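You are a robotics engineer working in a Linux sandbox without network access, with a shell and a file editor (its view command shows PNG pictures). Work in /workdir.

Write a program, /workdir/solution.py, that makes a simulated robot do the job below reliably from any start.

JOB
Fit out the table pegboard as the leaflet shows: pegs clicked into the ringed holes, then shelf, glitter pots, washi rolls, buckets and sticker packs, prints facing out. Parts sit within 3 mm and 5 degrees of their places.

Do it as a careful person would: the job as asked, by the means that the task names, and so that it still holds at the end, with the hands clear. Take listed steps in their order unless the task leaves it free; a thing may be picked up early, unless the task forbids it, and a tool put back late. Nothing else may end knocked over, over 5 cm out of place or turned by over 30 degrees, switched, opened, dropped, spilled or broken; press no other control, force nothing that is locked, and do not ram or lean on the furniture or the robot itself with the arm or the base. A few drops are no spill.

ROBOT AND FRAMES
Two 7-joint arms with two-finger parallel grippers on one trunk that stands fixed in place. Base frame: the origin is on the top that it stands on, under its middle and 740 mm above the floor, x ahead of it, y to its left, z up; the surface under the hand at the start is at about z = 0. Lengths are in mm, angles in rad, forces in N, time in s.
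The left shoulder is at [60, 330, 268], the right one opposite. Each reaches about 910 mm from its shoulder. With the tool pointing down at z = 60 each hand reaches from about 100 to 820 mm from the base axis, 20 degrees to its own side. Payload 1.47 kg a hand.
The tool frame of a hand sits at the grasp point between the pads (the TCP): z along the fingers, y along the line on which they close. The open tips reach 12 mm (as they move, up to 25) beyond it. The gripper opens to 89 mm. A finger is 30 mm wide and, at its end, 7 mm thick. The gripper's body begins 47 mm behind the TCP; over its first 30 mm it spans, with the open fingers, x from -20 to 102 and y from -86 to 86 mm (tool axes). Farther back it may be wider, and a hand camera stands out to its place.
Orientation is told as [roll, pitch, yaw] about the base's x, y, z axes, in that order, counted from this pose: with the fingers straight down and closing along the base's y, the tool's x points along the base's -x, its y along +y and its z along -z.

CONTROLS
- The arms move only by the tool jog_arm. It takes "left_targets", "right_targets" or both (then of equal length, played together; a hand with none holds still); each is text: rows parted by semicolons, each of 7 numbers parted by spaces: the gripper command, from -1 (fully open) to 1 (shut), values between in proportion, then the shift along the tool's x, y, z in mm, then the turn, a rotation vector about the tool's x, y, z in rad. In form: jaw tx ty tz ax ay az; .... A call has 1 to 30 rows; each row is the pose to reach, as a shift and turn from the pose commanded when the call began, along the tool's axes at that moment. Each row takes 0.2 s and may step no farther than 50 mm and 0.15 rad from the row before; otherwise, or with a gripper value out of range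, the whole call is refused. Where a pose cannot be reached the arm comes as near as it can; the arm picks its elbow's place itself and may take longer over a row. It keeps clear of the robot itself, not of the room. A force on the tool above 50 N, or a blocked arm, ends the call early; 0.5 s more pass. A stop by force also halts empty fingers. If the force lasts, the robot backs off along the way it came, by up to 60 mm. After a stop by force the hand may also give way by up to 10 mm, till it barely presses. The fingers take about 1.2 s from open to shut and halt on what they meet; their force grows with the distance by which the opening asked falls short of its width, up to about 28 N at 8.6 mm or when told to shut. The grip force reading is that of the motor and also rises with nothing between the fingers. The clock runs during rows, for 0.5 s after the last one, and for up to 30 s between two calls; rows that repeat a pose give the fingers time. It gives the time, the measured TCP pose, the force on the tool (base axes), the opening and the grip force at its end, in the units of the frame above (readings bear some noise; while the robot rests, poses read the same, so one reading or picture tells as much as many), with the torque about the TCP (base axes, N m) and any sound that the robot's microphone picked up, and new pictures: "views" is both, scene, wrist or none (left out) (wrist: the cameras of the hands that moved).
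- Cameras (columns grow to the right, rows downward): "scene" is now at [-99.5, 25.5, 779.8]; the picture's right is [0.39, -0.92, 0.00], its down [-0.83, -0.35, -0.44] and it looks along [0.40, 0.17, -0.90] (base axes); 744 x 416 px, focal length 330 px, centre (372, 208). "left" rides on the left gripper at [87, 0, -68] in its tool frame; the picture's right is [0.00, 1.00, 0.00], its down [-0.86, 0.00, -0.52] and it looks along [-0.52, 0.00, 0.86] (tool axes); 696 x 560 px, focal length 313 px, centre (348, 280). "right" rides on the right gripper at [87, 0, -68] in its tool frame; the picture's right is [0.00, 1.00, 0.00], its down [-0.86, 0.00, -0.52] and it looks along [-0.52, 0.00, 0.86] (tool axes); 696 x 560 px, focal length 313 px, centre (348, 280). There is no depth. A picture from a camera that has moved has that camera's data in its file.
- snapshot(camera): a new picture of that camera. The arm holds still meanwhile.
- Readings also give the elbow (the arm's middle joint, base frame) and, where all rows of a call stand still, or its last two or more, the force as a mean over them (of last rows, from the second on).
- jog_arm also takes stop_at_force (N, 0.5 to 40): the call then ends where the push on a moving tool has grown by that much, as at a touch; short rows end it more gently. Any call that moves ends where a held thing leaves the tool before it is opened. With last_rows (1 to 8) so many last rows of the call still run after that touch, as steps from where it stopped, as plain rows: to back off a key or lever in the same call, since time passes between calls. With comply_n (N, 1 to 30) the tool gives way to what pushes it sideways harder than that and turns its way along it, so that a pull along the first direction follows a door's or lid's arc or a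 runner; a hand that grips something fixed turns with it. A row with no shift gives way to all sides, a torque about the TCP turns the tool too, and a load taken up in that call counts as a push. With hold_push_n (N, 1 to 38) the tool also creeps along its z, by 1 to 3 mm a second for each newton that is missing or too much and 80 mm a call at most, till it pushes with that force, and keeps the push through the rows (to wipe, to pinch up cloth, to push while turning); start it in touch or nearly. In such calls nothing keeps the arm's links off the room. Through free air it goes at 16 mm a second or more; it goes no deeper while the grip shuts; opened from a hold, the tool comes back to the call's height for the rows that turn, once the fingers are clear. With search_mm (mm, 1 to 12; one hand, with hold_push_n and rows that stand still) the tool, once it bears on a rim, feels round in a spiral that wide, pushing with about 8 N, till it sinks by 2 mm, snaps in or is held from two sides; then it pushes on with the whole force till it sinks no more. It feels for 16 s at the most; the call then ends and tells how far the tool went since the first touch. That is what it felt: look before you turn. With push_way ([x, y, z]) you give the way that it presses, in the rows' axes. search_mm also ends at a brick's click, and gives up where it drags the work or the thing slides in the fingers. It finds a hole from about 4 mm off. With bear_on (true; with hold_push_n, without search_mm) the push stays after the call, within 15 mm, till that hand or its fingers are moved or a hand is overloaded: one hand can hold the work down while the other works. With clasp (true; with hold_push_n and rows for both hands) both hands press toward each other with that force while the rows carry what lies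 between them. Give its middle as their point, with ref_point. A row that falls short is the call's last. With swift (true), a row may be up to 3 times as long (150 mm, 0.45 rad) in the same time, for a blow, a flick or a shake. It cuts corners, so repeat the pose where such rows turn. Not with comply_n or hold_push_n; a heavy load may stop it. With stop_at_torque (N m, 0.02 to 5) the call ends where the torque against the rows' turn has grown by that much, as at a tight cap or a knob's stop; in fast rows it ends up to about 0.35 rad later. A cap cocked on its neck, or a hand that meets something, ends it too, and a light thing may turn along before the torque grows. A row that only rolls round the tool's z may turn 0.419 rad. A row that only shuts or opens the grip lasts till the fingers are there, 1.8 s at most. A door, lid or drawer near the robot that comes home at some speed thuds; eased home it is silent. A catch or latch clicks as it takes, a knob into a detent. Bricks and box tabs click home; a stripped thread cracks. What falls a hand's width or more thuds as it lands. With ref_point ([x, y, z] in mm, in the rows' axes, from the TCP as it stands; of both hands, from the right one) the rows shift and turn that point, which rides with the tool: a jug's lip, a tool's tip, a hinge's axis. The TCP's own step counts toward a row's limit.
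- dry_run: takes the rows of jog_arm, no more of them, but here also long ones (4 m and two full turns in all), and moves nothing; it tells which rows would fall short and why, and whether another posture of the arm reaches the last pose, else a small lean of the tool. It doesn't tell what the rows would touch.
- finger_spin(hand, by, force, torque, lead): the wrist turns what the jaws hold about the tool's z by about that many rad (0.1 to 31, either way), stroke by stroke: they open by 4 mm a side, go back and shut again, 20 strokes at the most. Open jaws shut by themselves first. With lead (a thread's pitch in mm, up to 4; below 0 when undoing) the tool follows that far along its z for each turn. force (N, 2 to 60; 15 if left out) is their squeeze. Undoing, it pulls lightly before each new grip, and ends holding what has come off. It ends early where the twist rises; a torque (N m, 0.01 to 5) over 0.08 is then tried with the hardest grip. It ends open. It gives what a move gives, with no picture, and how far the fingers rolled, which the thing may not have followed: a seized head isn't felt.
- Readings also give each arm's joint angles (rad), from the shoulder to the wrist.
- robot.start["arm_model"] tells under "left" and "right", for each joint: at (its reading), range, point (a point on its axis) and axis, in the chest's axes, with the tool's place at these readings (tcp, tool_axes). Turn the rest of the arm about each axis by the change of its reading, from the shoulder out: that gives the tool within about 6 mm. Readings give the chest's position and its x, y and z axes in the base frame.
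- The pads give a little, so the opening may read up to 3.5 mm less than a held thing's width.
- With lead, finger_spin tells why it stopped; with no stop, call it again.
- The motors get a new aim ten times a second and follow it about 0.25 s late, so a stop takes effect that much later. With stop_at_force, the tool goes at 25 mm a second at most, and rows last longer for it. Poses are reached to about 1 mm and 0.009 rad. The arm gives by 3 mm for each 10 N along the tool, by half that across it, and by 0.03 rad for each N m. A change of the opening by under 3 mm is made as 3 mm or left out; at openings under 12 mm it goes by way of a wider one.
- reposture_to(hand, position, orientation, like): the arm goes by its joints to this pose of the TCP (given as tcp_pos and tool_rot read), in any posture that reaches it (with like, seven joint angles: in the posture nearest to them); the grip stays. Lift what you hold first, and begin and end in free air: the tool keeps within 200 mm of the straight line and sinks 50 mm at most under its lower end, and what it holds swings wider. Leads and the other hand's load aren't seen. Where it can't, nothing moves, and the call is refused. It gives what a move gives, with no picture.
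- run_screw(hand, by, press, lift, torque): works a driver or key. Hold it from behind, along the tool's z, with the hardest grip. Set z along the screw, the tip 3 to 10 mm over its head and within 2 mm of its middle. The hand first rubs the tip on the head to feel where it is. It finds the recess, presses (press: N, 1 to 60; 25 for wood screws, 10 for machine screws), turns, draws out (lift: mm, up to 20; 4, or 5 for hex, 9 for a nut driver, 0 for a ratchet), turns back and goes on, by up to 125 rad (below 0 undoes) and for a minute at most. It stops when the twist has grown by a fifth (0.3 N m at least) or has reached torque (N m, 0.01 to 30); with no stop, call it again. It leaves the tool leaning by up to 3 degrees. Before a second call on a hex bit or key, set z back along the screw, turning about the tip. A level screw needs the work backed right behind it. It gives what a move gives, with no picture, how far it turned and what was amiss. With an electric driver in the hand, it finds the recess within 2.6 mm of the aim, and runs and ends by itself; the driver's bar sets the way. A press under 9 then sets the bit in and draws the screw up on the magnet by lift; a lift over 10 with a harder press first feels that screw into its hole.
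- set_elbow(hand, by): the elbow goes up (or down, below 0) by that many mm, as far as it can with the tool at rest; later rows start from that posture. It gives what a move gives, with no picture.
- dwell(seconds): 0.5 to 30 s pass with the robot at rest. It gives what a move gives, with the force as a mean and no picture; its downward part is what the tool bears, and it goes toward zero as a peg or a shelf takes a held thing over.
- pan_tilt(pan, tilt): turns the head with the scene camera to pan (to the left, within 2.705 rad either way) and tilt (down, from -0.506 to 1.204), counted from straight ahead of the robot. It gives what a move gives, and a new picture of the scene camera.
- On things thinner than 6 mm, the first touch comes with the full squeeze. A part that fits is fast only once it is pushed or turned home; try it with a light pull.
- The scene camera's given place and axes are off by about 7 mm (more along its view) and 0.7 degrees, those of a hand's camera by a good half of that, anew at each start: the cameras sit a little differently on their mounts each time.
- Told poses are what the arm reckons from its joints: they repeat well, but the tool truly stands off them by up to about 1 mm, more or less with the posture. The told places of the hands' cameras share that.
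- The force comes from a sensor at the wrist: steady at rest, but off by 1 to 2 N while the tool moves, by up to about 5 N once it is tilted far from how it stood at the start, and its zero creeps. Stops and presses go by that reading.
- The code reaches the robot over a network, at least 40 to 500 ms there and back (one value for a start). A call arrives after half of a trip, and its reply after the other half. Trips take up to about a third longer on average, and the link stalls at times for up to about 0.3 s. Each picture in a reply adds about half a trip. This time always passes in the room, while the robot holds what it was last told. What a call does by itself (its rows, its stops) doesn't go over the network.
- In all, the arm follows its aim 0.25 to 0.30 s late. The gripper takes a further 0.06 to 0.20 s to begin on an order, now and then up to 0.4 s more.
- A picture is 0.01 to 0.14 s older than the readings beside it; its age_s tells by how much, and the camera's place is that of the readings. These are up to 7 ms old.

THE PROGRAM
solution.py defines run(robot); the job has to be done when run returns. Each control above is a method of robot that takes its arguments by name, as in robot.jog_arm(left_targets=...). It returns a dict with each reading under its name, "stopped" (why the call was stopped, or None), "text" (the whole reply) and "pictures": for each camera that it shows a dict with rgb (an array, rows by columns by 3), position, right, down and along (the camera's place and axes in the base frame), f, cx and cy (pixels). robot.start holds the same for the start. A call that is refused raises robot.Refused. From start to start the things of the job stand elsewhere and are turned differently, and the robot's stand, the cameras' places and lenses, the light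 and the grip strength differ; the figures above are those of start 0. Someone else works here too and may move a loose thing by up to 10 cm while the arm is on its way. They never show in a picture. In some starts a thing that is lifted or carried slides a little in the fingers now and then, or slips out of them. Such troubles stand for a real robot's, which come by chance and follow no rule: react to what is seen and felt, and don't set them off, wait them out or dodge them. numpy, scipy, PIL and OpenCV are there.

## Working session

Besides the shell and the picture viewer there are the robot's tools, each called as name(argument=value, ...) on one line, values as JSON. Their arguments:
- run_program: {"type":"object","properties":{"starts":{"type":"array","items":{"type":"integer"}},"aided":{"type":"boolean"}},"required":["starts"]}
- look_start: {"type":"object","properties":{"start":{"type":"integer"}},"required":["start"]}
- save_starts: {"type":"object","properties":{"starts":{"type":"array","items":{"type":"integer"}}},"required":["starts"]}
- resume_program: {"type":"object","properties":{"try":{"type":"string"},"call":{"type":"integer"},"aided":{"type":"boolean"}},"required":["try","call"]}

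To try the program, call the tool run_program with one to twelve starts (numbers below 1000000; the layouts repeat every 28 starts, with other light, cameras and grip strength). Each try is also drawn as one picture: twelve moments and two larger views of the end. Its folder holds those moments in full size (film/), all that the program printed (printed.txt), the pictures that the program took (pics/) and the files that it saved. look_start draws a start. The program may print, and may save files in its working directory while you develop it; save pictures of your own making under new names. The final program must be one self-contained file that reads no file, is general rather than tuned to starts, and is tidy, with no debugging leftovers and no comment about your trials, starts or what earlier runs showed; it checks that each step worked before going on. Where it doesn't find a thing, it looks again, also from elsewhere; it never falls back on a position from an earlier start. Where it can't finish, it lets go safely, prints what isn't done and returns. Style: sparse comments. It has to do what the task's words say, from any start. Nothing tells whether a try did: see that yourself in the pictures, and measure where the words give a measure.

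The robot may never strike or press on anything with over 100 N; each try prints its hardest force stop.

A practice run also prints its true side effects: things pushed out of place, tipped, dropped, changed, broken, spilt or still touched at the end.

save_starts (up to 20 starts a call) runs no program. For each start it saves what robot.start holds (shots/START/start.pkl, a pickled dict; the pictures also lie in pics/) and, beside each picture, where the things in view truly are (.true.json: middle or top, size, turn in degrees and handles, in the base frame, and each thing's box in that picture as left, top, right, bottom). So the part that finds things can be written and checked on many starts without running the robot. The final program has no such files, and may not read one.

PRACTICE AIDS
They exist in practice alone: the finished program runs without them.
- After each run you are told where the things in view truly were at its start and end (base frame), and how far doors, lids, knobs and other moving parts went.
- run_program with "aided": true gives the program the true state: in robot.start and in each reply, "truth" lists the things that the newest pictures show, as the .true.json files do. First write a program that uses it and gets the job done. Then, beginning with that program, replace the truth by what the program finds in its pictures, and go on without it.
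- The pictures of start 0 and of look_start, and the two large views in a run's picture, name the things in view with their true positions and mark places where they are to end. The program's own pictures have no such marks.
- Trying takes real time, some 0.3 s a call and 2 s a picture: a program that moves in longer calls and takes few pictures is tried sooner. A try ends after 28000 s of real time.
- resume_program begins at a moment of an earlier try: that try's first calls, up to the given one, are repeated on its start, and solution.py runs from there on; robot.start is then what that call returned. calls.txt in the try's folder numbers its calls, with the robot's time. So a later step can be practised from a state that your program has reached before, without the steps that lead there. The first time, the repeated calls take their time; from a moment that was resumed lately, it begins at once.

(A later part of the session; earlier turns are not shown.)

```bash
cd /workdir && cat parts/10_geom.py parts/20_arm.py parts/30_rig.py
```

```text
"""Fits out the table pegboard: pegs, shelf, glitter pots, washi rolls, buckets and sticker packs."""
import copy
import itertools
import warnings
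from collections import namedtuple
from functools import partial

import cv2
import numpy as np
from scipy.optimize import least_squares
from scipy.spatial.transform import Rotation

HANDS = ("left", "right")
OTHER = {"left": "right", "right": "left"}
SIDE = {"left": 1.0, "right": -1.0}
X, Y, Z = np.eye(3)
DEG = np.pi / 180
norm = np.linalg.norm


class Trouble(Exception):
    """A step did not work; it may be tried again."""


class Refusal(Trouble):
    pass


class Impasse(Trouble):
    """It is no use to try again before other parts are out of the way."""


# ---------------------------------------------------------------- poses (4 x 4, mm)

def unit(v):
    return np.asarray(v, float) / (norm(v, axis=-1, keepdims=True) + 1e-12)


def heading(angle):
    return np.array([np.cos(angle), np.sin(angle), 0.0])


def shift(v):
    T = np.eye(4)
    T[:3, 3] = v
    return T


def turn(rotvec):
    T = np.eye(4)
    T[:3, :3] = cv2.Rodrigues(np.array(rotvec, float))[0]
    return T


def frame(origin, z, x):
    z = unit(z)
    x = unit(x - z * np.dot(x, z))
    T = shift(origin)
    T[:3, :3] = np.stack([x, np.cross(z, x), z], 1)
    return T


def inv(T):
    out = np.eye(4)
    out[:3, :3] = T[:3, :3].T
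    out[:3, 3] = -T[:3, :3].T @ T[:3, 3]
    return out


def apply(T, points):
    return np.asarray(points, float) @ np.swapaxes(T[..., :3, :3], -1, -2) + (T[..., None, :3, 3] if T.ndim > 2 else T[:3, 3])


def rotvec_of(T):
    return Rotation.from_matrix(T[..., :3, :3]).as_rotvec()


def angle_between(a, b):
    return float(np.arccos(np.clip(np.dot(unit(a), unit(b)), -1, 1)))


def gap(A, B):
    return float(norm(A[:3, 3] - B[:3, 3])), float(norm(rotvec_of(inv(A) @ B)))


def blend(A, B, s):
    T = A @ turn(rotvec_of(inv(A) @ B) * s)
    T[:3, 3] = A[:3, 3] * (1 - s) + B[:3, 3] * s
    return T


def line(poses, step=12.0, twist=0.08):
    out = [poses[0]]
    for A, B in zip(poses, poses[1:]):
        d, a = gap(A, B)
        n = max(1, int(np.ceil(max(d / step, a / twist))))
        out += [blend(A, B, (i + 1) / n) for i in range(n)]
    return np.array(out)


def wrap(angle, period=2 * np.pi):
    return (angle + period / 2) % period - period / 2


# ---------------------------------------------------------------- arm model

SHOULDER = {h: np.array([60.0, 330.0 * SIDE[h], 268.0]) for h in HANDS}
JOINT_SIGN = {"left": np.array([-1.0, 1, -1, 1, -1, 1, -1]), "right": np.ones(7)}
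JOINT_LOW = np.array([-3.054, -2.024, -3.054, -0.052, -3.054, -1.0, -3.054])
JOINT_HIGH = np.array([3.054, 2.059, 3.054, 2.96, 3.054, 3.106, 3.054])
UPPER_ARM, FOREARM, WRIST = np.array([[52.5, 0, 293.0], [-77.5, 0, 342.5], [-76.0, 0, 246.8]])
FLANGE = np.diag([-1.0, -1.0, 1.0])
JOINT_STIFFNESS = np.array([2200, 1450, 800, 800, 1450, 1450, 800.0])
FULL_OPEN = 89.0

UPPER_BALLS = np.array([[0, 0, 0, 110], [0, 0, 90, 62], [0, 0, 170, 60], [20, 0, 235, 66], [52.5, 0, 293, 82]], float)
KEEP_OUT = np.array([[52.5 * f, 0, 293 * f, 124] for f in np.linspace(0, 1, 6)])
FORE_BALLS = np.array([[-55, 0, 65, 64], [-77.5, 0, 135, 54], [-77.5, 0, 190, 54], [-77.5, 0, 245, 62],
                       [-77.5, 0, 295, 68], [-77.5, 0, 342.5, 70]], float)
WRIST_BALLS = np.array([[0, 44, 0, 52], [0, -44, 0, 52], [-38, 0, 0, 52], [-76, 0, 0, 52], [-76, 0, 45, 52], [-76, 0, 80, 48]], float)


def about(axis, angle):
    angle = np.asarray(angle, float)
    i, j = (axis + 1) % 3, (axis + 2) % 3
    R = np.zeros(angle.shape + (3, 3))
    R[..., axis, axis] = 1
    R[..., i, i] = R[..., j, j] = np.cos(angle)
    R[..., j, i] = np.sin(angle)
    R[..., i, j] = -np.sin(angle)
    return R


def links(hand, q):
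    """Frames of the upper arm, forearm, wrist and tool."""
    q = np.asarray(q, float) * JOINT_SIGN[hand]
    F = np.zeros((4,) + q.shape[:-1] + (4, 4))
    F[..., 3, 3] = 1
    R, P = F[..., :3, :3], F[..., :3, 3]
    R[0] = about(2, q[..., 0]) @ about(1, q[..., 1]) @ about(2, q[..., 2])
    R[1] = R[0] @ about(1, q[..., 3])
    R[2] = R[1] @ about(2, q[..., 4]) @ about(1, q[..., 5])
    R[3] = R[2] @ about(2, q[..., 6]) @ FLANGE
    P[0] = SHOULDER[hand]
    for i, link in enumerate((UPPER_ARM, FOREARM, WRIST)):
        P[i + 1] = P[i] + R[i] @ link
    return F


def jacobian(hand, Q):
    F = links(hand, Q)
    R, P = F[..., :3, :3], F[..., :3, 3]
    second = about(2, Q[:, 0] * JOINT_SIGN[hand][0])[:, :, 1]
    axes = np.stack([second * 0 + Z, second, R[0, :, :, 2], R[0, :, :, 1], R[1, :, :, 2], R[2, :, :, 1], R[2, :, :, 2]], 1)
    axes = axes * JOINT_SIGN[hand][:, None]
    lever = P[3][:, None] - np.swapaxes(P[[0, 0, 0, 1, 2, 2, 3]], 0, 1)
    return np.swapaxes(np.concatenate([np.cross(axes, lever) / 1000, axes], 2), 1, 2), F[3]


def nimbleness(hand, Q):
    """Zero for a posture in which there is a way that the tool can't move."""
    J = jacobian(hand, Q)[0]
    return np.sqrt(np.maximum(np.linalg.eigvalsh(J @ np.swapaxes(J, 1, 2))[:, 0], 0))


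def give(hand, q, force):
    """How far the arm yields to a force on the tool."""
    J = jacobian(hand, q[None])[0][0, :3]
    return 1000 * J @ (J.T @ force / JOINT_STIFFNESS)


def unlike(hand, a, b):
    """About the angle by which two postures differ; joints that stand in line may make up for each other."""
    return norm((links(hand, a) - links(hand, b))[:3, ..., :3, :3], axis=(-1, -2)).max(0) / np.sqrt(2)


def joint_room(Q):
    return np.minimum(Q - JOINT_LOW, JOINT_HIGH - Q).min(-1)


def postures(hand, T, count=60):
    """Joint angles that reach T, sampled over the last joint."""
    q7 = np.linspace(JOINT_LOW[6], JOINT_HIGH[6], count)
    R6 = T[:3, :3] @ FLANGE @ about(2, -q7)
    reach = T[:3, 3] - R6 @ WRIST - SHOULDER[hand]
    a, b = norm(UPPER_ARM), norm(FOREARM)
    bend = ((reach ** 2).sum(1) - a * a - b * b) / (2 * a * b)
    q4 = np.arccos(np.clip(bend, -1, 1)) + np.arcsin(UPPER_ARM[0] / a) - np.arcsin(FOREARM[0] / b)
    in4 = about(1, -q4) @ UPPER_ARM + FOREARM
    in6 = np.einsum("nji,nj->ni", R6, reach)
    sine = -in6[:, 1] / in4[:, 0]
    ok = (abs(bend) < 0.96) & (abs(sine) < 1)
    q7, R6, q4, in4, in6, sine = (v[ok] for v in (q7, R6, q4, in4, in6, sine))
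    found = []
    for q5 in (np.arcsin(sine), wrap(np.pi - np.arcsin(sine))):
        q6 = wrap(np.arctan2(in4[:, 0] * np.cos(q5), in4[:, 2]) - np.arctan2(in6[:, 0], in6[:, 2]))
        R = R6 @ about(1, -q6) @ about(2, -q5) @ about(1, -q4)
        for s in (1, -1):
            found.append(np.stack([np.arctan2(s * R[:, 1, 2], s * R[:, 0, 2]), s * np.arccos(np.clip(R[:, 2, 2], -1, 1)),
                                   np.arctan2(s * R[:, 2, 1], -s * R[:, 2, 0]), q4, q5, q6, q7], 1))
    Q = np.vstack(found) * JOINT_SIGN[hand]
    return Q[joint_room(Q) > 0.1]


def follow(hand, Q, path):
    """Postures along a tool path when the joints move least, from each of Q, and how far each gets."""
    Q, track, good = np.array(Q, float), [], []
    least = np.minimum(joint_room(Q) - 0.01, 0.06)
    for goal in path:
        ok = True
        for _ in range(2):
            J, T = jacobian(hand, Q)
            error = np.hstack([(goal[:3, 3] - T[:, :3, 3]) / 1000, rotvec_of(goal[:3, :3] @ np.swapaxes(T[:, :3, :3], 1, 2))])
            Jt = np.swapaxes(J, 1, 2)
            step = (Jt @ np.linalg.solve(J @ Jt + 1e-6 * np.eye(6), error[..., None]))[..., 0]
            Q = Q + np.clip(step, -0.5, 0.5)
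            ok = ok & (abs(step).max(1) < 0.4)
        good.append(ok & (joint_room(Q) > least) & (norm(error[:, :3], axis=1) < 0.004) & (Q[:, 3] > 0.6))
        track.append(Q)
    return np.stack(track, 1), np.logical_and.accumulate(np.stack(good, 1), 1)


def fingertip(opening):
    return np.interp(opening, [40, 58, 75, 89], [25, 22, 17.5, 12])


def hand_balls(opening):
    """The gripper as balls (x, y, z, radius) in the tool frame."""
    tip, half = fingertip(opening), opening / 2
    knuckle = np.array([np.interp(opening, [0, 22, 58, 89], v) for v in ([43, 53, 67, 78], [-45, -50, -57, -67])])
    pivot = np.array([half + 9, tip - 45])
    balls = []
    for s in (1, -1):
        balls += [(x, s * (half + 3.5), tip - d, 3.5) for x in (-12, -6, 0, 6, 12) for d in (3, 9)]
        balls += [(x, s * (half + 6.5), tip - d, 6.5) for x in (-9, 0, 9) for d in (17, 26, 35)]
        for f in (0, 0.35, 0.7, 1):
            y, z = pivot + (knuckle - pivot) * f
            balls += [(x, s * y, z, 9) for x in (-6, 6)]
        balls += [(x, s * y, -56, 10) for x in (-12, 7, 25) for y in (14, 42)]
        balls += [(6, s * 24, -78, 32), (2, s * 17, -110, 39), (0, s * 13, -140, 40)]
        balls += [(-49, s * 7, z, 16.5) for z in (-89, -108)]
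    balls += [(92, 0, -78, 22.5), (70, 0, -92, 9), (55, 0, -102, 9)]
    return np.array(balls, float)


def placed(T, balls):
    centres = apply(T, balls[:, :3])
    return np.concatenate([centres, np.broadcast_to(balls[:, 3:], centres.shape[:-1] + (1,))], -1)


def arm_balls(F):
    upper, fore, wrist = (placed(T, balls) for T, balls in zip(F, (UPPER_BALLS, FORE_BALLS, WRIST_BALLS)))
    wrist[..., :2, :3] -= 20 * F[1][..., None, :3, 2]
    return [upper, fore, wrist]


def ball_gap(a, b):
    return (norm(a[..., :, None, :3] - b[..., None, :, :3], axis=-1) - a[..., :, None, 3] - b[..., None, :, 3]).min((-1, -2))


def box(T, size):
    return T, np.array(size, float) / 2, False


def drum(T, diameter, height):
    return T, np.array([diameter, diameter, height], float) / 2, True


def clearance(balls, solids):
    """Least distance from a set of balls (or each of several sets) to boxes and drums."""
    least = np.full(balls.shape[:-2], 200.0)
    low, high = (balls[..., :3] - balls[..., 3:]).reshape(-1, 3).min(0), (balls[..., :3] + balls[..., 3:]).reshape(-1, 3).max(0)
    for T, half, is_round in solids:
        extent = abs(T[:3, :3]) @ half + 60
        if (T[:3, 3] - extent > high).any() or (T[:3, 3] + extent < low).any():
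            continue
        local = (balls[..., :3] - T[:3, 3]) @ T[:3, :3]
        a, b, c = local[..., 0], local[..., 1], abs(local[..., 2]) - half[2]
        if is_round:
            a = b = np.sqrt(a * a + b * b) - half[0]
            outside = np.maximum(a, 0) ** 2 + np.maximum(c, 0) ** 2
        else:
            a, b = abs(a) - half[0], abs(b) - half[1]
            outside = np.maximum(a, 0) ** 2 + np.maximum(b, 0) ** 2 + np.maximum(c, 0) ** 2
        distance = np.sqrt(outside) + np.minimum(np.maximum(np.maximum(a, b), c), 0)
        least = np.minimum(least, (distance - balls[..., 3]).min(-1))
    return least


def cast(origins, rays, solids, margin=0.0):
    """How far each ray goes before it meets one of the solids."""
    origins, rays = np.broadcast_arrays(origins, rays)
    depth = np.full(rays.shape[:-1], 1e4)
    for T, half, is_round in solids:
        start, way, half = (origins - T[:3, 3]) @ T[:3, :3], rays @ T[:3, :3] + 1e-7, half + margin
        middle, span = -start / way, half / abs(way)
        if is_round:
            flat = (way[..., :2] ** 2).sum(-1, keepdims=True)
            middle[..., :2] = -(start * way)[..., :2].sum(-1, keepdims=True) / flat
            inside = half[0] ** 2 - ((start + way * middle)[..., :2] ** 2).sum(-1, keepdims=True)
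            span[..., :2] = np.sqrt(np.maximum(inside, 0) / flat)
        near, far = np.maximum((middle - span).max(-1), 0), (middle + span).min(-1)
        depth = np.where(near < far, np.minimum(depth, near), depth)
    return depth


# ---------------------------------------------------------------- moving

LEVEL_TOOL = np.diag([-1.0, 1.0, -1.0])
COLUMN = {h: drum(shift(SHOULDER[h] * (1, 1, 0) + 165 * Z), 128, 330) for h in HANDS}
TRUNK = [drum(shift(150 * Z), 96, 300), box(shift((-85, 0, 530)), (230, 90, 660))]
TABLE = box(shift(-100 * Z), (4000, 4000, 200))
CLUTTER = box(shift(-50 * Z), (4000, 4000, 200))
PARK = {h: np.array([1.3 * SIDE[h], -0.15, 0, 1.55, 0, 1.7, 0]) * JOINT_SIGN[h] for h in HANDS}
JOINT_COST = np.array([1.0, 1.2, 0.9, 0.8, 0.6, 0.7, 0.35])
JOINT_SPREAD = np.array([1.0, 0.8, 1.0, 0.8, 1.2, 1.0, 1.2])
JOINT_RANGE = np.maximum(JOINT_LOW + 0.12, [-9, -9, -9, 0.75, -9, -9, -9]), JOINT_HIGH - 0.12
ROOM, TIGHT, STRIDE, TWIST = 20.0, 14.0, 36.0, 0.12
BUMP = 10.0
NO_LOAD = np.zeros((0, 4))
HAND_KEEP_OUT, CAMERA_KEEP_OUT = np.array([[[0, 0, -130, 90.0]], [[92, 0, -78, 88.0]]])
HAND_BULK = np.array([[0, 0, -10, 25], [0, 0, -90, 55], [92, 0, -78, 30], [0, 0, -170, 60], [0, 0, -247, 70]], float)
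Move = namedtuple("Move", "cost hand index path first last")


class Rig:
    """The robot together with a model of the room; plans and makes moves that keep clear."""

    def __init__(self, robot):
        self.robot = robot
        self.now = robot.start
        self.solids = {"floors": [TABLE]}
        self.asked = dict.fromkeys(HANDS, FULL_OPEN)
        self.load = dict.fromkeys(HANDS, NO_LOAD)
        self.over_table = None
        self.random = np.random.default_rng(0)
        self.clicks = 0

    def call(self, control, **arguments):
        try:
            reply = getattr(self.robot, control)(**arguments)
        except self.robot.Refused as refusal:
            raise Refusal(f"{control} was refused: {refusal}") from None
        self.now = {**self.now, **reply}
        self.clicks += "heard: snap" in reply.get("text", "")
        return reply

    def tool(self, hand):
        T = shift(self.now[hand + "_tcp_pos"])
        T[:3, :3] = Rotation.from_euler("xyz", self.now[hand + "_tool_rot"]).as_matrix() @ LEVEL_TOOL
        return T

    def joints(self, hand):
        return np.array(self.now[hand + "_joint angles"])

    def opening(self, hand):
        return self.now[hand + "_opening"]

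    def force(self, hand):
        return np.array(self.now[hand + "_contact_force"])

    def room(self, ignore=()):
        return [solid for name, group in self.solids.items() if name not in ignore for solid in group]

    def tool_balls(self, hand):
        return np.vstack([hand_balls(self.opening(hand)), self.load[hand]])

    def body(self, hand, q=None, balls=None):
        F = links(hand, self.joints(hand) if q is None else q)
        return np.vstack(arm_balls(F) + [placed(F[3], self.tool_balls(hand) if balls is None else balls)])

    def barred(self, hand, q=None, balls=None):
        """The room that an arm denies the other: the controller keeps a wide berth of the upper arm, which ends at the elbow."""
        q = self.joints(hand) if q is None else q
        return np.vstack([self.body(hand, q, balls), placed(links(hand, q)[0], KEEP_OUT)])

    def hand_room(self, poses, balls, ignore=()):
        """Clearance of the hand at each pose; it may come close to what things stand on."""
        balls = placed(np.asarray(poses), balls)
        room = clearance(balls, self.room((*ignore, "floors")) + TRUNK + list(COLUMN.values()))
        return np.where(clearance(balls, self.solids["floors"]) > 0.4, room, -50)

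    def arm_room(self, hand, Q, balls, other=None):
        """Clearance of the links from the room, and of the whole arm from the rest of the robot and from singular postures."""
        F = links(hand, Q)
        upper, fore, wrist = arm_balls(F)
        tool = placed(F[3], balls)
        lower = np.concatenate([fore[..., 2:, :], wrist], -2)
        whole = np.concatenate([upper[..., 2:, :], fore, wrist], -2)
        least = np.minimum(clearance(whole, self.room() + TRUNK + [COLUMN[OTHER[hand]]]), clearance(fore, [CLUTTER]))
        least = np.minimum(least, np.minimum(clearance(lower, [COLUMN[hand]]) + 12, (nimbleness(hand, Q) - 0.03) * 600))
        least = np.minimum(least, clearance(placed(F[3], HAND_KEEP_OUT), [COLUMN[hand]]))
        least = np.minimum(least, ball_gap(np.concatenate([wrist, tool[..., ::2, :]], -2), upper) + 5)
        least = np.minimum(least, ball_gap(tool[..., ::2, :], fore[..., :4, :]) + 10)
        other = self.barred(OTHER[hand]) if other is None else other
        mine = np.concatenate([whole, tool], -2)
        flat = mine.reshape(-1, 4)
        near = ((other[:, :3] > flat[:, :3].min(0) - 240) & (other[:, :3] < flat[:, :3].max(0) + 240)).all(1)
        if near.any():
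            least = np.minimum(least, ball_gap(mine, other[near]) - 5)
        return np.minimum(least, ball_gap(placed(F[3], CAMERA_KEEP_OUT), other[-1:]))

    @staticmethod
    def strain(hand, Q, near):
        """How awkward each posture is, and how far from the posture near."""
        nimble, elbow = nimbleness(hand, Q), links(hand, Q)[1][:, 2, 3]
        return (0.35 * abs(Q - near) @ JOINT_COST + 6 * np.maximum(0.45 - joint_room(Q), 0) + 30 * np.maximum(0.08 - nimble, 0)
                + np.maximum(480 - elbow, 0) / 120 + 0.6 * np.maximum(abs(Q[:, [0, 2, 4]]) - 1.7, 0).sum(1))

    def posture(self, hand, path, balls, near, other=None):
        """(cost, first posture, last posture) of the best way for the arm to take the tool along a path."""
        path = line(path, 18, 0.1)
        Q = postures(hand, path[-1])
        if not len(Q):
            return None
        cost = self.strain(hand, Q, near)
        order = np.argsort(cost)[:40]
        room = self.arm_room(hand, Q[order], balls, other)
        order, room = order[room > 5], room[room > 5]
        if not len(order):
            return None
        cost = cost[order] + np.maximum(30 - room, 0) / 20
        best = np.argsort(cost)[:8]
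        tracks, ok = follow(hand, Q[order[best]], path[::-1])
        ways = [(c + 6 * max(0.3 - joint_room(track).min(), 0) + 60 * max(0.07 - nimbleness(hand, track).min(), 0), track)
                for c, track in zip(cost[best][ok[:, -1]], tracks[ok[:, -1]])]
        ways.sort(key=lambda way: way[0])
        return next(((c, track[-1], track[0]) for c, track in ways if self.arm_room(hand, track, balls, other).min() > 5), None)

    def rate(self, hand, paths, balls, margin, ignore=(), near=None, costs=0.0, other=None):
        """For each tool path what its tightness costs, and a guess of its whole cost; infinite where it won't do."""
        near = self.joints(hand) if near is None else near
        reach = norm(paths[..., :3, 3] - 247 * paths[..., :3, 2] - SHOULDER[hand], axis=-1)
        index = np.flatnonzero(((reach < 730) & (reach > 140)).all(1))
        tight, guess = np.full((2, len(paths)), np.inf)
        if len(index):
            room = self.hand_room(paths[index], balls, ignore).min(1)
            if other is not None:
                room[ball_gap(placed(paths[index, 0], HAND_BULK), other) < 0] = -50
            tight[index] = np.where(room > margin, np.maximum(margin + 11 - room, 0) / 6 + np.maximum(3 - room, 0), np.inf)
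        tight += costs
        for n in np.argsort(tight + np.maximum(reach.max(1) - 520, 0) / 100)[:min(70, np.isfinite(tight).sum())]:
            Q = postures(hand, paths[n, len(paths[n]) // 2], 30)
            if len(Q):
                guess[n] = tight[n] + self.strain(hand, Q, near).min()
        return tight, guess

    def choose(self, hand, paths, balls, margin, ignore=(), near=None, costs=0.0, other=None, tries=5):
        """The best of several tool paths: clear of the room and easy on the arm."""
        paths, near = np.asarray(paths), self.joints(hand) if near is None else near
        other = self.barred(OTHER[hand]) if other is None else other
        tight, guess = self.rate(hand, paths, balls, margin, ignore, near, costs, other)
        best, failures = None, 0
        for n in np.argsort(guess)[:np.isfinite(guess).sum()]:
            if failures > tries or best and guess[n] > best.cost - 0.15:
                break
            found = self.hand_room(line(paths[n]), balls, ignore).min() > margin and self.posture(hand, paths[n], balls, near, other)
            if not found:
                failures += 1
            elif best is None or tight[n] + found[0] < best.cost:
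                best = Move(tight[n] + found[0], hand, n, paths[n], *found[1:])
        return best

    def can_follow(self, hand, path, balls=None, margin=0):
        track, ok = follow(hand, self.joints(hand)[None], line([self.tool(hand)] + list(path), 9))
        return bool(ok[0, -1]) and self.arm_room(hand, track[0], self.tool_balls(hand) if balls is None else balls).min() > margin

    def route(self, hand, goal):
        """A way to the posture goal; a load is carried low and over the table, if it can be."""
        for leeway in (0, 90, 1000) if len(self.load[hand]) else (1000,):
            way = self.connect(hand, goal, leeway)
            if way is not None:
                return way
        raise Trouble("no clear way for the arm")

    def connect(self, hand, goal, leeway):
        """A short clear way through joint space, in small steps: two trees grow from its ends till they meet."""
        start, balls, other = self.joints(hand), self.tool_balls(hand), self.barred(OTHER[hand])
        solids = self.room() + TRUNK + list(COLUMN.values())
        ends = links(hand, np.array([start, goal]))[3]
        corners = np.vstack([ends[:, :3, 3] - 25, ends[:, :3, 3] + (25, 25, 70), self.over_table])

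        def room(Q):
            T = links(hand, Q)[3]
            least = np.minimum(clearance(placed(T, balls), solids), self.arm_room(hand, Q, balls, other) + 10)
            inside = (T[:, :3, 3] > corners.min(0) - leeway) & (T[:, :3, 3] < corners.max(0) + leeway)
            return np.where(inside.all(1), least, -50)

        at_ends = np.minimum(room(np.array([start, goal])), ROOM) - 2
        grain = 0.05 if at_ends.min() > 10 else 0.025

        def reach(a, b):
            """The last clear posture on the line from a to b."""
            Q = np.linspace(a, b, int(abs(a - b) @ JOINT_COST / grain) + 2)
            need = np.minimum(ROOM, np.minimum(at_ends[0] + 25 * abs(Q - start) @ JOINT_COST, at_ends[1] + 25 * abs(Q - goal) @ JOINT_COST))
            for first in range(1, len(Q), 16):
                clear = room(Q[first:first + 16]) >= need[first:first + 16]
                if not clear.all():
                    return Q[max(first + np.argmin(clear) - 3, 0)]
            return b

        def grow(tree, target):
            branch = tree[np.argmin(norm((np.array([branch[-1] for branch in tree]) - target) * JOINT_COST, axis=1))]
            tree.append(branch + [reach(branch[-1], target)])
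            return tree[-1][-1]

        trees = [[[start]], [[goal]]]
        for tree, T in zip(trees, ends):
            for way in (Z, -T[:3, 2], Z - X, -X):
                track, ok = follow(hand, tree[0], [shift(unit(way) * d) @ T for d in range(25, 175, 25)])
                for q in track[ok][1::2]:
                    grow(tree, q)
        for n in range(400 if leeway > 100 else 200):
            target = start + (goal - start) * self.random.random() + self.random.normal(0, min(0.2 + n / 60, 1.1), 7) * JOINT_SPREAD
            node = grow(trees[n % 2], np.clip(target, *JOINT_RANGE)) if n else start
            if grow(trees[1 - n % 2], node) is node:
                break
        else:
            return None
        way = (trees[0][-1] if n else [start]) + trees[1][-1][::-1]
        for _ in range(40 * (len(way) > 2)):
            marks = np.r_[0, np.cumsum(norm(np.diff(way, axis=0) * JOINT_COST, axis=1))]
            cut = np.sort(np.clip(self.random.uniform(-0.2, 1.2, 2), 0, 1)) * marks[-1]
            a, b = np.array([np.interp(cut, marks, joint) for joint in np.transpose(way)]).T
            if norm((a - b) * JOINT_COST) < cut[1] - cut[0] - 0.05 and reach(a, b) is b:
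                way = [q for q, m in zip(way, marks) if m < cut[0]] + [a, b] + [q for q, m in zip(way, marks) if m > cut[1]]
        return np.vstack([self.steps(hand, a, b) for a, b in zip(way, way[1:]) if abs(a - b).max() > 1e-6] or [goal[None]])

    @staticmethod
    def steps(hand, a, b):
        T = links(hand, np.linspace(a, b, 13))[3]
        distance, angle = np.max([gap(A, B) for A, B in zip(T, T[1:])], 0) * 12
        return np.linspace(a, b, int(max(distance / STRIDE, angle / TWIST, abs(a - b).max() / 0.16)) + 2)[1:]

    def swing_elbow(self, hand, q):
        T = links(hand, q)[3]
        with warnings.catch_warnings():
            warnings.simplefilter("ignore")
            orientation = Rotation.from_matrix(T[:3, :3] @ LEVEL_TOOL).as_euler("xyz")
        self.call("reposture_to", hand=hand, position=T[:3, 3].tolist(), orientation=orientation.tolist(), like=q.tolist())

    def travel(self, hand, goal, end=None):
        """To the posture goal. The tool goes by rows; where the elbow strays from the plan it is set right."""
        balls, way, troubles = self.tool_balls(hand), self.route(hand, goal), 0
        while len(way):
            path = links(hand, way)[3]
            track, ok = (v[0] for v in follow(hand, self.joints(hand)[None], path))
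            stray = unlike(hand, track, way)
            ok &= (stray < 0.55) & (self.arm_room(hand, track, balls) > np.minimum(self.arm_room(hand, way, balls) - 4, 8))
            count = len(way) if ok.all() else int(np.argmin(ok))
            arrives = count == len(way) and stray[-1] < 0.25
            if count and not arrives:
                space = clearance(placed(path[:count], balls), self.room())
                count = int(np.argmax(np.minimum(space, 90) + 200 * stray[:count])) + 1
            if count == len(way) and end is not None:
                path[-1] = end
            if count:
                self.glide(hand, path[:count], 2 * arrives)
            if arrives:
                break
            try:
                self.swing_elbow(hand, way[max(count - 1, 0)])
                self.expect(hand, path[max(count - 1, 0)])
                astray = unlike(hand, self.joints(hand), way[max(count - 1, 0)]) > 0.3
            except Refusal:
                astray = True
            troubles += astray
            if troubles > 3:
                raise Trouble(f"the {hand} arm does not take the posture")
            way = self.route(hand, goal) if astray else way[max(count, 1):]

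    def glide(self, hand, path, rest):
        """Takes the tool along a path, briskly in the open and by feel where it is tight; it backs off from what it meets."""
        poses = np.array([self.tool(hand), *path])
        space = clearance(placed(poses, self.tool_balls(hand)), self.room())
        tight = np.minimum(space[:-1], space[1:]) < TIGHT
        for leg in np.split(np.arange(len(path)), np.flatnonzero(np.diff(tight)) + 1):
            pace = dict(step=15, stop_at_force=BUMP) if tight[leg[0]] else dict(step=STRIDE + 5)
            stopped = self.jog(hand, path[leg], rest=rest * (leg[-1] == len(path) - 1), **pace)
            if stopped or norm(self.force(hand)) > BUMP + 3 or gap(self.tool(hand), path[leg[-1]])[0] > 20:
                if len(self.load[hand]) and "left the tool" in str(stopped):
                    break
                passed = np.argmin([distance + 100 * angle for distance, angle in map(partial(gap, self.tool(hand)), poses)])
                self.jog(hand, poses[max(passed - 2, 0):max(passed, 1)][::-1], step=10)
                raise Trouble(f"the {hand} arm met something")
        self.expect(hand, path[-1])

    def expect(self, hand, T):
        if not self.now["stopped"] and 4 < gap(self.tool(hand), T)[0] < 20:
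            self.jog(hand, [T], step=15, rest=1)
        distance, angle = gap(self.tool(hand), T)
        if self.now["stopped"] or distance > 6 or angle > 0.06:
            raise Trouble(f"the {hand} arm did not get through ({self.now['stopped']})")

    def parked(self, hand):
        return unlike(hand, self.joints(hand), PARK[hand]) < 0.35

    def park(self, hand):
        if not self.parked(hand):
            self.travel(hand, np.r_[PARK[hand][:6], np.clip(self.joints(hand)[6], -2.2, 2.2)])

    def make_way(self, hand):
        """Parks the other arm, and this one first if it blocks that."""
        try:
            self.park(OTHER[hand])
        except Trouble:
            self.park(hand)
            self.park(OTHER[hand])

    def jog(self, hand, path=(), opening=None, step=25.0, rest=0, **options):
        """Take the tool along straight lines through the poses of path, then rest for some rows."""
        if opening is not None:
            self.asked[hand] = float(np.clip(opening, 0, FULL_OPEN))
        jaw = 1 - 2 * self.asked[hand] / FULL_OPEN
        base = self.tool(hand)
        poses = list(line([base] + list(path), step, TWIST + 0.02)[1:])
        if poses and step > 20:
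            poses.insert(-1, blend(([base] + poses)[-2], poses[-1], 0.75))
        poses += (poses[-1:] or [base]) * max(rest, 0 if poses else 1)
        while poses:
            part, poses = [inv(base) @ T for T in poses[:30]], poses[30:]
            rows = ";".join(" ".join(f"{v:.4f}" for v in (jaw, *T[:3, 3], *rotvec_of(T))) for T in part)
            self.call("jog_arm", **{hand + "_targets": rows}, **options)
            base = base @ part[-1]
            if self.now["stopped"] or gap(self.tool(hand), base)[0] > 20:
                break
        return self.now["stopped"]

    def come_to_rest(self):
        for _ in range(4):
            before = [self.tool(hand) for hand in HANDS]
            self.call("dwell", seconds=0.5)
            if all(d < 0.25 and a < 0.0025 for d, a in map(gap, before, map(self.tool, HANDS))):
                break
```

```bash
cd /workdir && cat parts/40_shapes.py parts/45_kinds.py
```

```text
# ---------------------------------------------------------------- shapes

def ring_of(count):
    angles = (np.arange(count) + 0.5) * 2 * np.pi / count
    return np.stack([np.cos(angles), np.sin(angles), 0 * angles], 1)


def columns(*parts):
    parts = [np.atleast_2d(np.array(p, float)) for p in parts]
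    return np.hstack([np.broadcast_to(p, (max(map(len, parts)), p.shape[1])) for p in parts])


def rim(centre, radius, count, face=Z, wall=True):
    """Edge samples (point, tangent, the normals on either side) of a level circle."""
    out = ring_of(count)
    return columns(centre + radius * out, np.cross(Z, out), face, out if wall else face)


def edge(a, b, one, other, count):
    a, b = np.array(a, float), np.array(b, float)
    return columns(a + (b - a) * ((np.arange(count) + 0.5) / count)[:, None], unit(b - a), one, other)


def cuboid(size, centre=(0, 0, 0), spacing=8.0):
    half, axes, rows = np.array(size, float) / 2, np.eye(3), []
    for i, s, t in itertools.product(range(3), (1, -1), (1, -1)):
        one, other = s * axes[i - 1], t * axes[i - 2]
        middle = centre + (one + other) * half
        rows.append(edge(middle - axes[i] * half, middle + axes[i] * half, one, other, int(size[i] / spacing + 0.5)))
    return np.vstack(rows)


def tube(centre, heights, radii):
    """Flank samples (point on the axis, axis, radius, slope) of an upright cylinder or cone."""
    heights, radii = np.array(heights, float), np.broadcast_to(radii, len(heights))
    slope = (radii[-1] - radii[0]) / (heights[-1] - heights[0])
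    return columns(centre + heights[:, None] * Z, Z, radii[:, None], slope)


def wall(height, radius, count):
    return columns(height * Z + radius * ring_of(count), ring_of(count))


def moved(T, rows):
    rows = rows.reshape(len(rows), -1, 3) @ T[:3, :3].T
    rows[:, 0] += T[:3, 3]
    return rows.reshape(len(rows), -1)


class Shape:
    """How a kind of thing looks and how much room it takes, in its own frame."""

    def __init__(self, edges, patches, solids=(), tubes=(), rests=(), spacing=6.0, sure=0.5):
        self.edges = np.vstack(edges)
        self.rests, self.spacing, self.sure = rests, spacing, sure
        self.tubes = np.vstack([np.zeros((0, 8)), *tubes])
        self.patches = patches
        self.solids = list(solids)

    def outline(self, eyes):
        """Points and tangents of the outline as seen from each eye, and which of them face it."""
        eyes = eyes[:, None]
        point, tangent, one, other = np.split(self.edges, 4, 1)
        sight = unit(eyes - point)
        facing = [np.maximum((sight * one).sum(2), (sight * other).sum(2)) > 0.08]
        points, tangents = [np.broadcast_to(point, sight.shape)], [np.broadcast_to(tangent, sight.shape)]
        centre, axis, radius, slope = np.split(self.tubes, [3, 6, 7], 1)
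        along = ((eyes - centre) * axis).sum(2, keepdims=True)
        across = eyes - centre - along * axis
        cosine = (radius + slope * along) / (norm(across, axis=2, keepdims=True) + 1e-9)
        for s in (1, -1):
            out = cosine * unit(across) + s * np.sqrt(np.clip(1 - cosine ** 2, 0, 1)) * np.cross(axis, unit(across))
            points.append(centre + radius * out)
            tangents.append(axis + slope * out)
            facing.append(abs(cosine[..., 0]) < 0.8)
        return np.concatenate(points, 1), np.concatenate(tangents, 1), np.concatenate(facing, 1)

    def at(self, pose):
        return [(pose @ T, half, is_round) for T, half, is_round in self.solids]

    def balls(self):
        rows = []
        for T, half, is_round in self.solids:
            radius = np.clip(half.min(), 5, 15)
            inner = np.maximum(half - radius, 0)
            grid = np.array(list(itertools.product(*(np.linspace(-h, h, int(np.ceil(h / radius)) + 1) for h in inner))))
            if is_round:
                grid[:, :2] *= np.minimum(1, inner[0] / (norm(grid[:, :2], axis=1, keepdims=True) + 1e-9))
            rows.append(columns(apply(T, grid), radius * 1.2))
        return np.vstack(rows)


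# The board's frame sits on its face at the middle hole of the lowest row: x into it, y left, z up.
PITCH, LOWEST_ROW = 70.0, 100.0
RINGED = [(0, 0), (1, 0), (2, 0), (4, 1), (6, 1), (0, 2), (2, 2), (4, 3), (6, 3)]
OUT_OF_BOARD = frame((0, 0, 0), -X, Z)


def hole(column, row):
    return np.array([0.0, (3 - column) * PITCH, row * PITCH])


def board_shape():
    edges, patches = [], {"teal": [], "dark": [], "yellow": [], "white": []}
    for place in itertools.product(range(7), range(4)):
        T = shift(hole(*place)) @ OUT_OF_BOARD
        edges.append(moved(T, rim(0 * Z, 11.2 if place in RINGED else 6.15, 12, wall=False)))
        if place in RINGED:
            patches["teal"].append(moved(T, columns(8.7 * ring_of(4), Z)))
        else:
            patches["dark"].append(moved(T, columns(0 * Z, Z)))
        patches["yellow" if place[1] % 2 else "white"].append(moved(T, columns(26 * ring_of(4), Z)))
    solids = [box(shift((150, 0, 100.5)), (303, 526, 311))]
    for y in (251, -251):
        solids += [box(shift((54, y, -78)), (112, 18, 46)), box(shift((3, y, -95)), (174, 35, 12))]
    return Shape(edges, {name: np.vstack(rows) for name, rows in patches.items()}, solids)


HOLES = np.array([hole(*place) for place in itertools.product(range(7), range(4))])
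BOARD = board_shape()
BOARD_AFAR = Shape([BOARD.edges], {"dark": columns(HOLES, -X),
                                   "yellow": BOARD.patches["yellow"], "white": BOARD.patches["white"],
                                   **{f"{name} end {s}": columns([(0, s * y, z) for y in ys for z in (55, 85, 195, 225)], -X)
                                      for name, ys in (("yellow", (190, 230)), ("other", (256,))) for s in (1, -1)}})
OVER_TABLE = [(-400, -400, -100), (-60, 400, 130)]
BACK_WALL = box(shift((460, 0, 400)), (600, 4000, 2000))
LEAFLET = box(shift((-72, -525, -100)) @ turn(Y * 30 * DEG) @ shift((100, 0, 165)), (204, 470, 350))
CLOTHES = box(shift((-330, -900, -100)), (520, 860, 110))



Grasp = namedtuple("Grasp", "pose width gape cost")
MAKESHIFT = 5.0
DOWN = frame((0, 0, 0), -Z, X)
UPRIGHT, ON_SIDE, OVER = np.eye(4), turn(Y * np.pi / 2), turn(X * np.pi)


def spins(count):
    return np.array([turn(Z * 2 * np.pi * k / count) for k in range(count)])


ROUND = np.vstack([spins(24), OVER @ spins(24)])


def grasps(points, tilts, bite, width, gape, cost=0.0, turns=(0, 180), axes=np.eye(4)):
    """The tool comes down the z of axes, tilted about the line on which it closes; its tips pass each point by bite."""
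    return [Grasp(shift(p) @ axes @ turn(Z * a * DEG) @ turn(Y * t * DEG) @ DOWN @ shift((bite - fingertip(width)) * Z), width, gape, cost)
            for p, t, a in itertools.product(points, tilts, turns)]


def pinches(points, depths, width, gape, cost=0.0, turns=(0, 180), axes=np.eye(4), tilts=(0, 22, 42, 60)):
    """Makeshift grasps, tilted with the camera up: the lowest corners of the fingers pass each point by a depth, the greater the better."""
    return [Grasp(shift(p) @ axes @ turn(Z * a * DEG) @ shift(-depth * Z) @ turn(-Y * t * DEG) @ DOWN @ shift((15 * np.sign(t), 0, -fingertip(width))),
                  width, gape, MAKESHIFT + cost + abs(t) / 40 + norm(p) / 50 + 1.5 * n)
            for p, t, a, (n, depth) in itertools.product(points, tilts, turns, enumerate(depths))]


def tiptoe(T):
    """The pose, turned like T, that has the lowest edge of the shut fingers at the origin."""
    corners = apply(T, [(x, y, fingertip(0)) for x in (15, -15) for y in (7, -7)])
    return shift(-corners[corners[:, 2] < corners[:, 2].min() + 0.5].mean(0)) @ T


def both(*values):
    return [s * v for v in values for s in ((1, -1) if v else (1,))]


def resting(height, pose=np.eye(4), yaws=1, period=360):
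    return [turn(Z * k * period / yaws * DEG) @ shift(height * Z) @ pose for k in range(yaws)]


class Kind(Shape):
    """A shape that can be handled: its grasps, its like poses, the ways it can rest and its way onto the board."""

    def __init__(self, edges, patches, solids, tubes=(), rests=(), spacing=6.0, sure=0.6, stands=None, lean=np.eye(4), **handling):
        super().__init__(edges, patches, solids, tubes, rests, spacing, sure)
        self.stands, self.lean = stands or rests, lean
        self.load = self.balls()
        self.grasps, self.pinches, self.twins = handling["grasps"], handling["pinches"], handling["twins"]
        self.falls, self.entry, self.lift = handling["falls"], handling["entry"], handling["lift"]

    def squared(self, pose):
        """A round thing that lies is given the spin at which its grasps come straight down."""
        return frame(pose[:3, 3], pose[:3, 2], -Z) if self.twins is ROUND and abs(pose[2, 2]) < 0.8 else pose

    def aligned(self, pose, to):
        """Of the poses in which the thing looks the same, the one that is turned least from to."""
        pose = max(pose @ self.twins, key=lambda T: np.trace(T[:3, :3].T @ to[:3, :3]))
        return frame(pose[:3, 3], pose[:3, 2], to[:3, 0]) if self.twins is ROUND else pose


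def points_on(xs, ys, zs, normal):
    return columns(np.array(list(itertools.product(xs, ys, zs)), float), normal)


def rectangle(length, width, height, count):
    corners = [(a * length / 2, b * width / 2, height) for a, b in ((1, 1), (-1, 1), (-1, -1), (1, -1))]
    return np.vstack([edge(corners[i - 1], corners[i], Z, Z, count) for i in range(4)])


def handle(count):
    angles = np.linspace(0.1, np.pi - 0.1, count)
    centres = np.stack([27.5 * np.cos(angles), 0 * angles, 4.7 + 41 * np.sin(angles)], 1)
    return columns(centres, unit(np.stack([-27.5 * np.sin(angles), 0 * angles, 41 * np.cos(angles)], 1)), 1.1, 0)


def tray(edges, wood, insert):
    border = [(x, y) for x in both(1) for y in both(0, 0.4, 0.8)] + [(x, y) for y in both(1) for x in both(0, 0.4, 0.8)]
    inner, outer = (columns([(*np.where(np.abs(p) == 1, TRAY_INSIDE + d, TRAY_INSIDE) * p, z) for p in border], Z) for d, z in ((-9, 6), (14, 0)))
    rims = [box(shift((x, 0, 6)), (5, 260, 13.5)) for x in both(137.5)] + [box(shift((0, y, 6)), (280, 5, 13.5)) for y in both(127.5)]
    return Shape([rectangle(*TRAY_INSIDE * 2, 12.5, 16), rectangle(279, 259, 12.5, 8), *edges], {"dim": inner, "light": outer, "wood": wood},
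                 rims + [insert], rests=resting(0, yaws=48), spacing=16, sure=0.6)


TRAY_FLOOR, BLOCK_TOP, TRAY_INSIDE = 6.0, 24.0, np.array([135.5, 125.5])
BLOCK, RACK = shift((60, 45, 0)), shift((95, 0, TRAY_FLOOR)) @ turn(Z * np.pi / 2)
SOCKETS = [BLOCK @ shift((x, y, 48.5)) for x in (-45, 0, 45) for y in (-45, 0, 45)]
ASKEW = [np.eye(4)] + [shift(-24.5 * Z) @ turn(way * tilt * DEG) @ shift(38 * Z) for way in ring_of(12) for tilt in (8, 16, 24)]
PEG_TRAY = tray([moved(BLOCK, rectangle(120, 120, BLOCK_TOP, 14))], moved(BLOCK, points_on(both(22, 55), both(22, 55), [BLOCK_TOP], Z)),
                box(BLOCK @ shift(15 * Z), (120, 120, 19)))
RACK_TRAY = tray([moved(RACK @ shift(y * Y), rectangle(200, 8.5, 16, 10)[np.r_[10:20, 30:40]]) for y in both(7.75)],
                 moved(RACK, points_on(np.linspace(-94, 94, 11), both(7.75), [16], Z)), box(RACK @ shift(8 * Z), (200, 25, 17)))

PEG = Kind(
    [rim(s * 42.3 * Z, 5.5, 14, s * Z) for s in (1, -1)],
    {"own": np.vstack([wall(h, 6, 6) for h in (-36, -18, 0, 18, 36)])},
    [drum(np.eye(4), 12, 85)], [tube(0 * Z, np.linspace(-38, 38, 12), 6)],
    grasps=[g for tilts, cost in (([25], 0), ([12, 35], 0.3), ([-15, -25], 1.0)) for g in grasps([22.5 * Z], tilts, 17, 12, 28, cost, [0])]
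    + grasps([12 * Z], [-66], -1.5, 12, 28, 3, [0]) + grasps([12 * Z], [-78], 1.5, 12, 28, 3, [0]),
    pinches=pinches([z * Z for z in both(0, 18, 35)], (4, 0.5), 12, 20, 0, [0], ON_SIDE)
    + pinches([0 * Z], (4,), 85, 89, 3, both(90), ON_SIDE, (0, 22, -22, 42)) + grasps([30 * Z], [0], 10, 12, 28, MAKESHIFT, [0]),
    twins=ROUND, rests=[], spacing=5, sure=0.63, falls=[ON_SIDE] * 9 + [UPRIGHT],
    stands=resting(6, ON_SIDE, 4, 180), entry=[(-52, 0, 0)], lift=95)
PRESSES = [g for tilt in (0, *both(12, 22)) for g in grasps([42.5 * Z], [tilt], 0, 0, 0, abs(tilt) / 15, [0])]

POT = Kind(
    [rim(s * 22 * Z, 15, 22, s * Z) for s in (1, -1)],
    {"own": np.vstack([columns(s * 22 * Z + 9 * ring_of(5), s * Z) for s in (1, -1)] + [wall(h, 15, 8) for h in (-11, 11)]),
     "other": np.vstack([columns(36 * ring_of(8), s * Z) for s in (1, -1)])},
    [drum(np.eye(4), 30, 44)], [tube(0 * Z, np.linspace(-18, 18, 7), 15)],
    grasps=grasps([9 * Z], both(35), 10, 30, 43, 0, [0]) + grasps([9 * Z], both(22, 50), 10, 30, 43, 0.3, [0])
    + grasps([8 * Z], both(62), 6, 30, 43, 2, [0]),
    pinches=pinches([z * Z for z in both(0, 14)], (8, 1), 30, 40, 0, [0], ON_SIDE) + pinches([14 * Z], (6, 0), 30, 40, 0, [0], tilts=(0,))
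    + pinches([y * Y for y in both(0, 12)], (6, -5), 44, 55, 0.5, [90], ON_SIDE, (0,)),
    twins=ROUND, rests=resting(22), stands=resting(22) + resting(15, ON_SIDE, 4, 180), falls=[ON_SIDE, ON_SIDE, UPRIGHT],
    entry=[(-25, 0, 40), (0, 0, 12)], lift=60)

ROLL = Kind(
    [rim(s * 7.5 * Z, r, n, s * Z, r > 20) for s in (1, -1) for r, n in ((22, 24), (16.8, 16), (14.5, 16))],
    {"own": np.vstack([columns(s * 7.5 * Z + 19.3 * ring_of(10), s * Z) for s in (1, -1)] + [wall(0, 22, 10)]),
     "core": np.vstack([columns(s * 7.5 * Z + 15.7 * ring_of(12), s * Z) for s in (1, -1)]),
     "other": np.vstack([columns(34 * ring_of(8), s * Z) for s in (1, -1)])},
    [drum(np.eye(4), 44, 15)], [tube(0 * Z, (-3, 3), 22)],
    grasps=[g for tilts, bite, cost in (([0], 4.5, 0), (both(12), 3, 0.1), (both(24), 0.5, 0.8), ([-55], 8, 3))
            for g in grasps([0 * Z], tilts, bite, 44, 56, cost, [0])] + grasps([7 * X, -7 * X], [0], 4.5, 44, 56, 0.8, [0]),
    pinches=pinches([0 * Z], (5, -2), 44, 53, 0, [0]) + pinches([0 * Z], (7,), 44, 54, 0, [0], ON_SIDE, both(0, 22, 42))
    + pinches([0 * Z], (-6,), 15, 27, 0.5, [90], ON_SIDE, (0,)),
    twins=ROUND, rests=resting(7.5), spacing=3.5, falls=[ON_SIDE, UPRIGHT],
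    entry=[(-54, 0, 8.5), (0, 0, 6)], lift=55)

BUCKET = Kind(
    [rim(10 * Z, 25.9, 28, wall=False), rim(-48 * Z, 21.4, 16, -Z)],
    {"own": np.vstack([wall(h, r, 10) for h, r in ((-34, 22.5), (-21, 23.5), (5, 25.5))] + [columns(10 * Z + 25.4 * ring_of(10), Z)]),
     "dark": columns(10 * Z + 18 * ring_of(8), Z)},
    [drum(shift(-19 * Z), 51, 58), box(shift(29 * Z), (59, 5, 38))], [tube(0 * Z, np.linspace(-42, 2, 8), np.linspace(21.9, 25.3, 8)), handle(19)],
    grasps=[g for a in (0, *both(15, 30, 45, 67), 90) for t in both(*((45, 56, 68) if abs(a) < 50 else (68,)))
            for g in grasps([-(6 + 15 / np.sin(abs(t) * DEG)) * Z], [t], 11, 49.5, 70, abs(a) / 40 + abs(abs(t) - 56) / 40, [90 + a])],
    pinches=[g for a in range(0, 180, 20) for z, width in ((-8, 50), (-30, 46.5))
             for g in pinches([z * Z], (10,), width, 64, 0, (0, 180), turn(Z * a * DEG) @ ON_SIDE, (0, 25, 45, 60))]
    + [g for a in both(0, 18, 36) for s in (1, -1)
       for g in pinches([-19 * Z], (-11 - a * a / 260,), 58, 70, 1, axes=turn(Z * a * DEG) @ turn(X * s * np.pi / 2), tilts=(0,))]
    + pinches([0 * Z], (8,), 51, 64, tilts=(0, 22)),
    twins=spins(2), rests=resting(48), spacing=4, sure=0.55,
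    stands=resting(48, yaws=6, period=180) + [T for a in (90, 40, 140) for T in resting(23.7, turn(Y * 86 * DEG) @ turn(Z * a * DEG), 6)],
    falls=[turn(Y * a * DEG) @ turn(Z * b * DEG) for a in (0, 45, 85, 85) for b in range(0, 180, 30)],
    entry=[(-50, 0, 14), (0, 0, 12)], lift=60)
HANDLE = Shape([np.zeros((0, 12))], {}, tubes=[handle(41)])

PACK = Kind(
    [cuboid((62, 4, 95), spacing=6)] + [moved(shift((0, s * 2, 33)) @ turn(-X * s * np.pi / 2), rim(0 * Z, 8.5, 12, wall=False)) for s in (1, -1)],
    {"own": np.vstack([points_on(both(16, 27), [2 * s], (42, 34, 26), s * Y) for s in (1, -1)]
                      + [points_on(both(28.5), [2 * s], (10, -10), s * Y) for s in (1, -1)]),
     "vivid": points_on((0, *both(18.6)), [-2], (2.6, -16), -Y), "own back": points_on((0, *both(18.6)), [2], (2.6, -16, -34.6), Y)},
    [box(np.eye(4), (62, 4, 95))],
    grasps=[g for tilts, bite, cost in (([0], 7, 0), (both(12), 5, 0.3), (both(22), 3, 0.8))
            for g in grasps([(x, 0, 39.5) for x in both(27)], tilts, bite, 4, 16, cost)],
    pinches=[g for s in (1, -1) for g in pinches([z * Z for z in both(0, 20, 38)], (7, 1.3), 62, 72, 0, both(90), turn(X * s * np.pi / 2))]
    + [g for p, axes in (((20, 0, 0), ON_SIDE), ((-20, 0, 0), inv(ON_SIDE)), ((0, 0, -36), OVER))
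       for g in grasps([p], both(0, 25), 6, 4, 16, MAKESHIFT, axes=axes)],
    twins=spins(1), rests=[], sure=0.55, stands=[T for s in (1, -1) for T in resting(2, turn(X * s * np.pi / 2), 4)],
    falls=[turn(X * a * DEG) for a in both(90, 90, 90, 40)],
    lean=shift((0, -0.7, 41.5)) @ turn(X * 12.5 * DEG) @ shift(-41.5 * Z), entry=[(-58, 0, 2.5), (0, 0, 2.5)], lift=45)

SHELF = Kind(
    [cuboid((190, 54, 15), (0, 0, 4))] + [rim((x, 0, 11.5), 16, 20, wall=False) for x in (-60, 0, 60)]
    + [edge((x, -27, -11.5), (x, 27, -11.5), -Z, -Z, 6) for x in both(81, 88)],
    {"own": np.vstack([points_on(both(30, 86), (-19, 0, 19), [11.5], Z), points_on((-60, 0, 60), both(22), [11.5], Z),
                       points_on(both(0, 30, 60), (-19, 0, 19), [-3.5], -Z)] + [points_on(both(20, 55, 85), [27 * s], [4], s * Y) for s in (1, -1)]),
     "other": np.vstack([points_on(xs, ys, [4], s * Z) for xs, ys in ((both(0, 70), both(44)), (both(112), both(12))) for s in (1, -1)])},
    [box(shift(4 * Z), (190, 54, 15))] + [box(shift((x, 0, -7.5)), (10, 54, 8)) for x in both(83)],
    grasps=grasps([(x, 0, 4) for x in both(42)], [0, *both(18, 34)], 4.5, 54, 70)
    + grasps([(x, 0, 4) for x in both(42)], [0, *both(12)], 3, 54, 70, 2, axes=OVER)
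    + [g._replace(cost=abs(t) / 50 + abs(x) / 60) for x in (0, *both(30)) for t in (0, *both(18, 36, 52))
       for g in grasps([(x, 16, 4)], [t], 11, 15, 34, axes=turn(-X * np.pi / 2))]
    + grasps([(x, 16, 4) for x in both(30)], both(0, 12), 3, 15, 30, 3, axes=turn(-X * np.pi / 2)),
    pinches=[g for axes in (UPRIGHT, OVER) for g in pinches([(x, 0, 4) for x in both(0, 30, 60, 85)], (5, -2), 54, 65, 0, [0], axes, (0, 22, 42))],
    twins=spins(2), rests=resting(11.5, yaws=18, period=180), spacing=10, sure=0.67,
    stands=resting(11.5, yaws=6, period=180) + resting(11.5, OVER, 4, 180) + resting(27, turn(X * np.pi / 2), 4, 180),
    falls=[UPRIGHT, UPRIGHT, OVER, turn(X * np.pi / 2)],
    entry=[(-60, 0, 18), (0, 0, 12)], lift=60)
```

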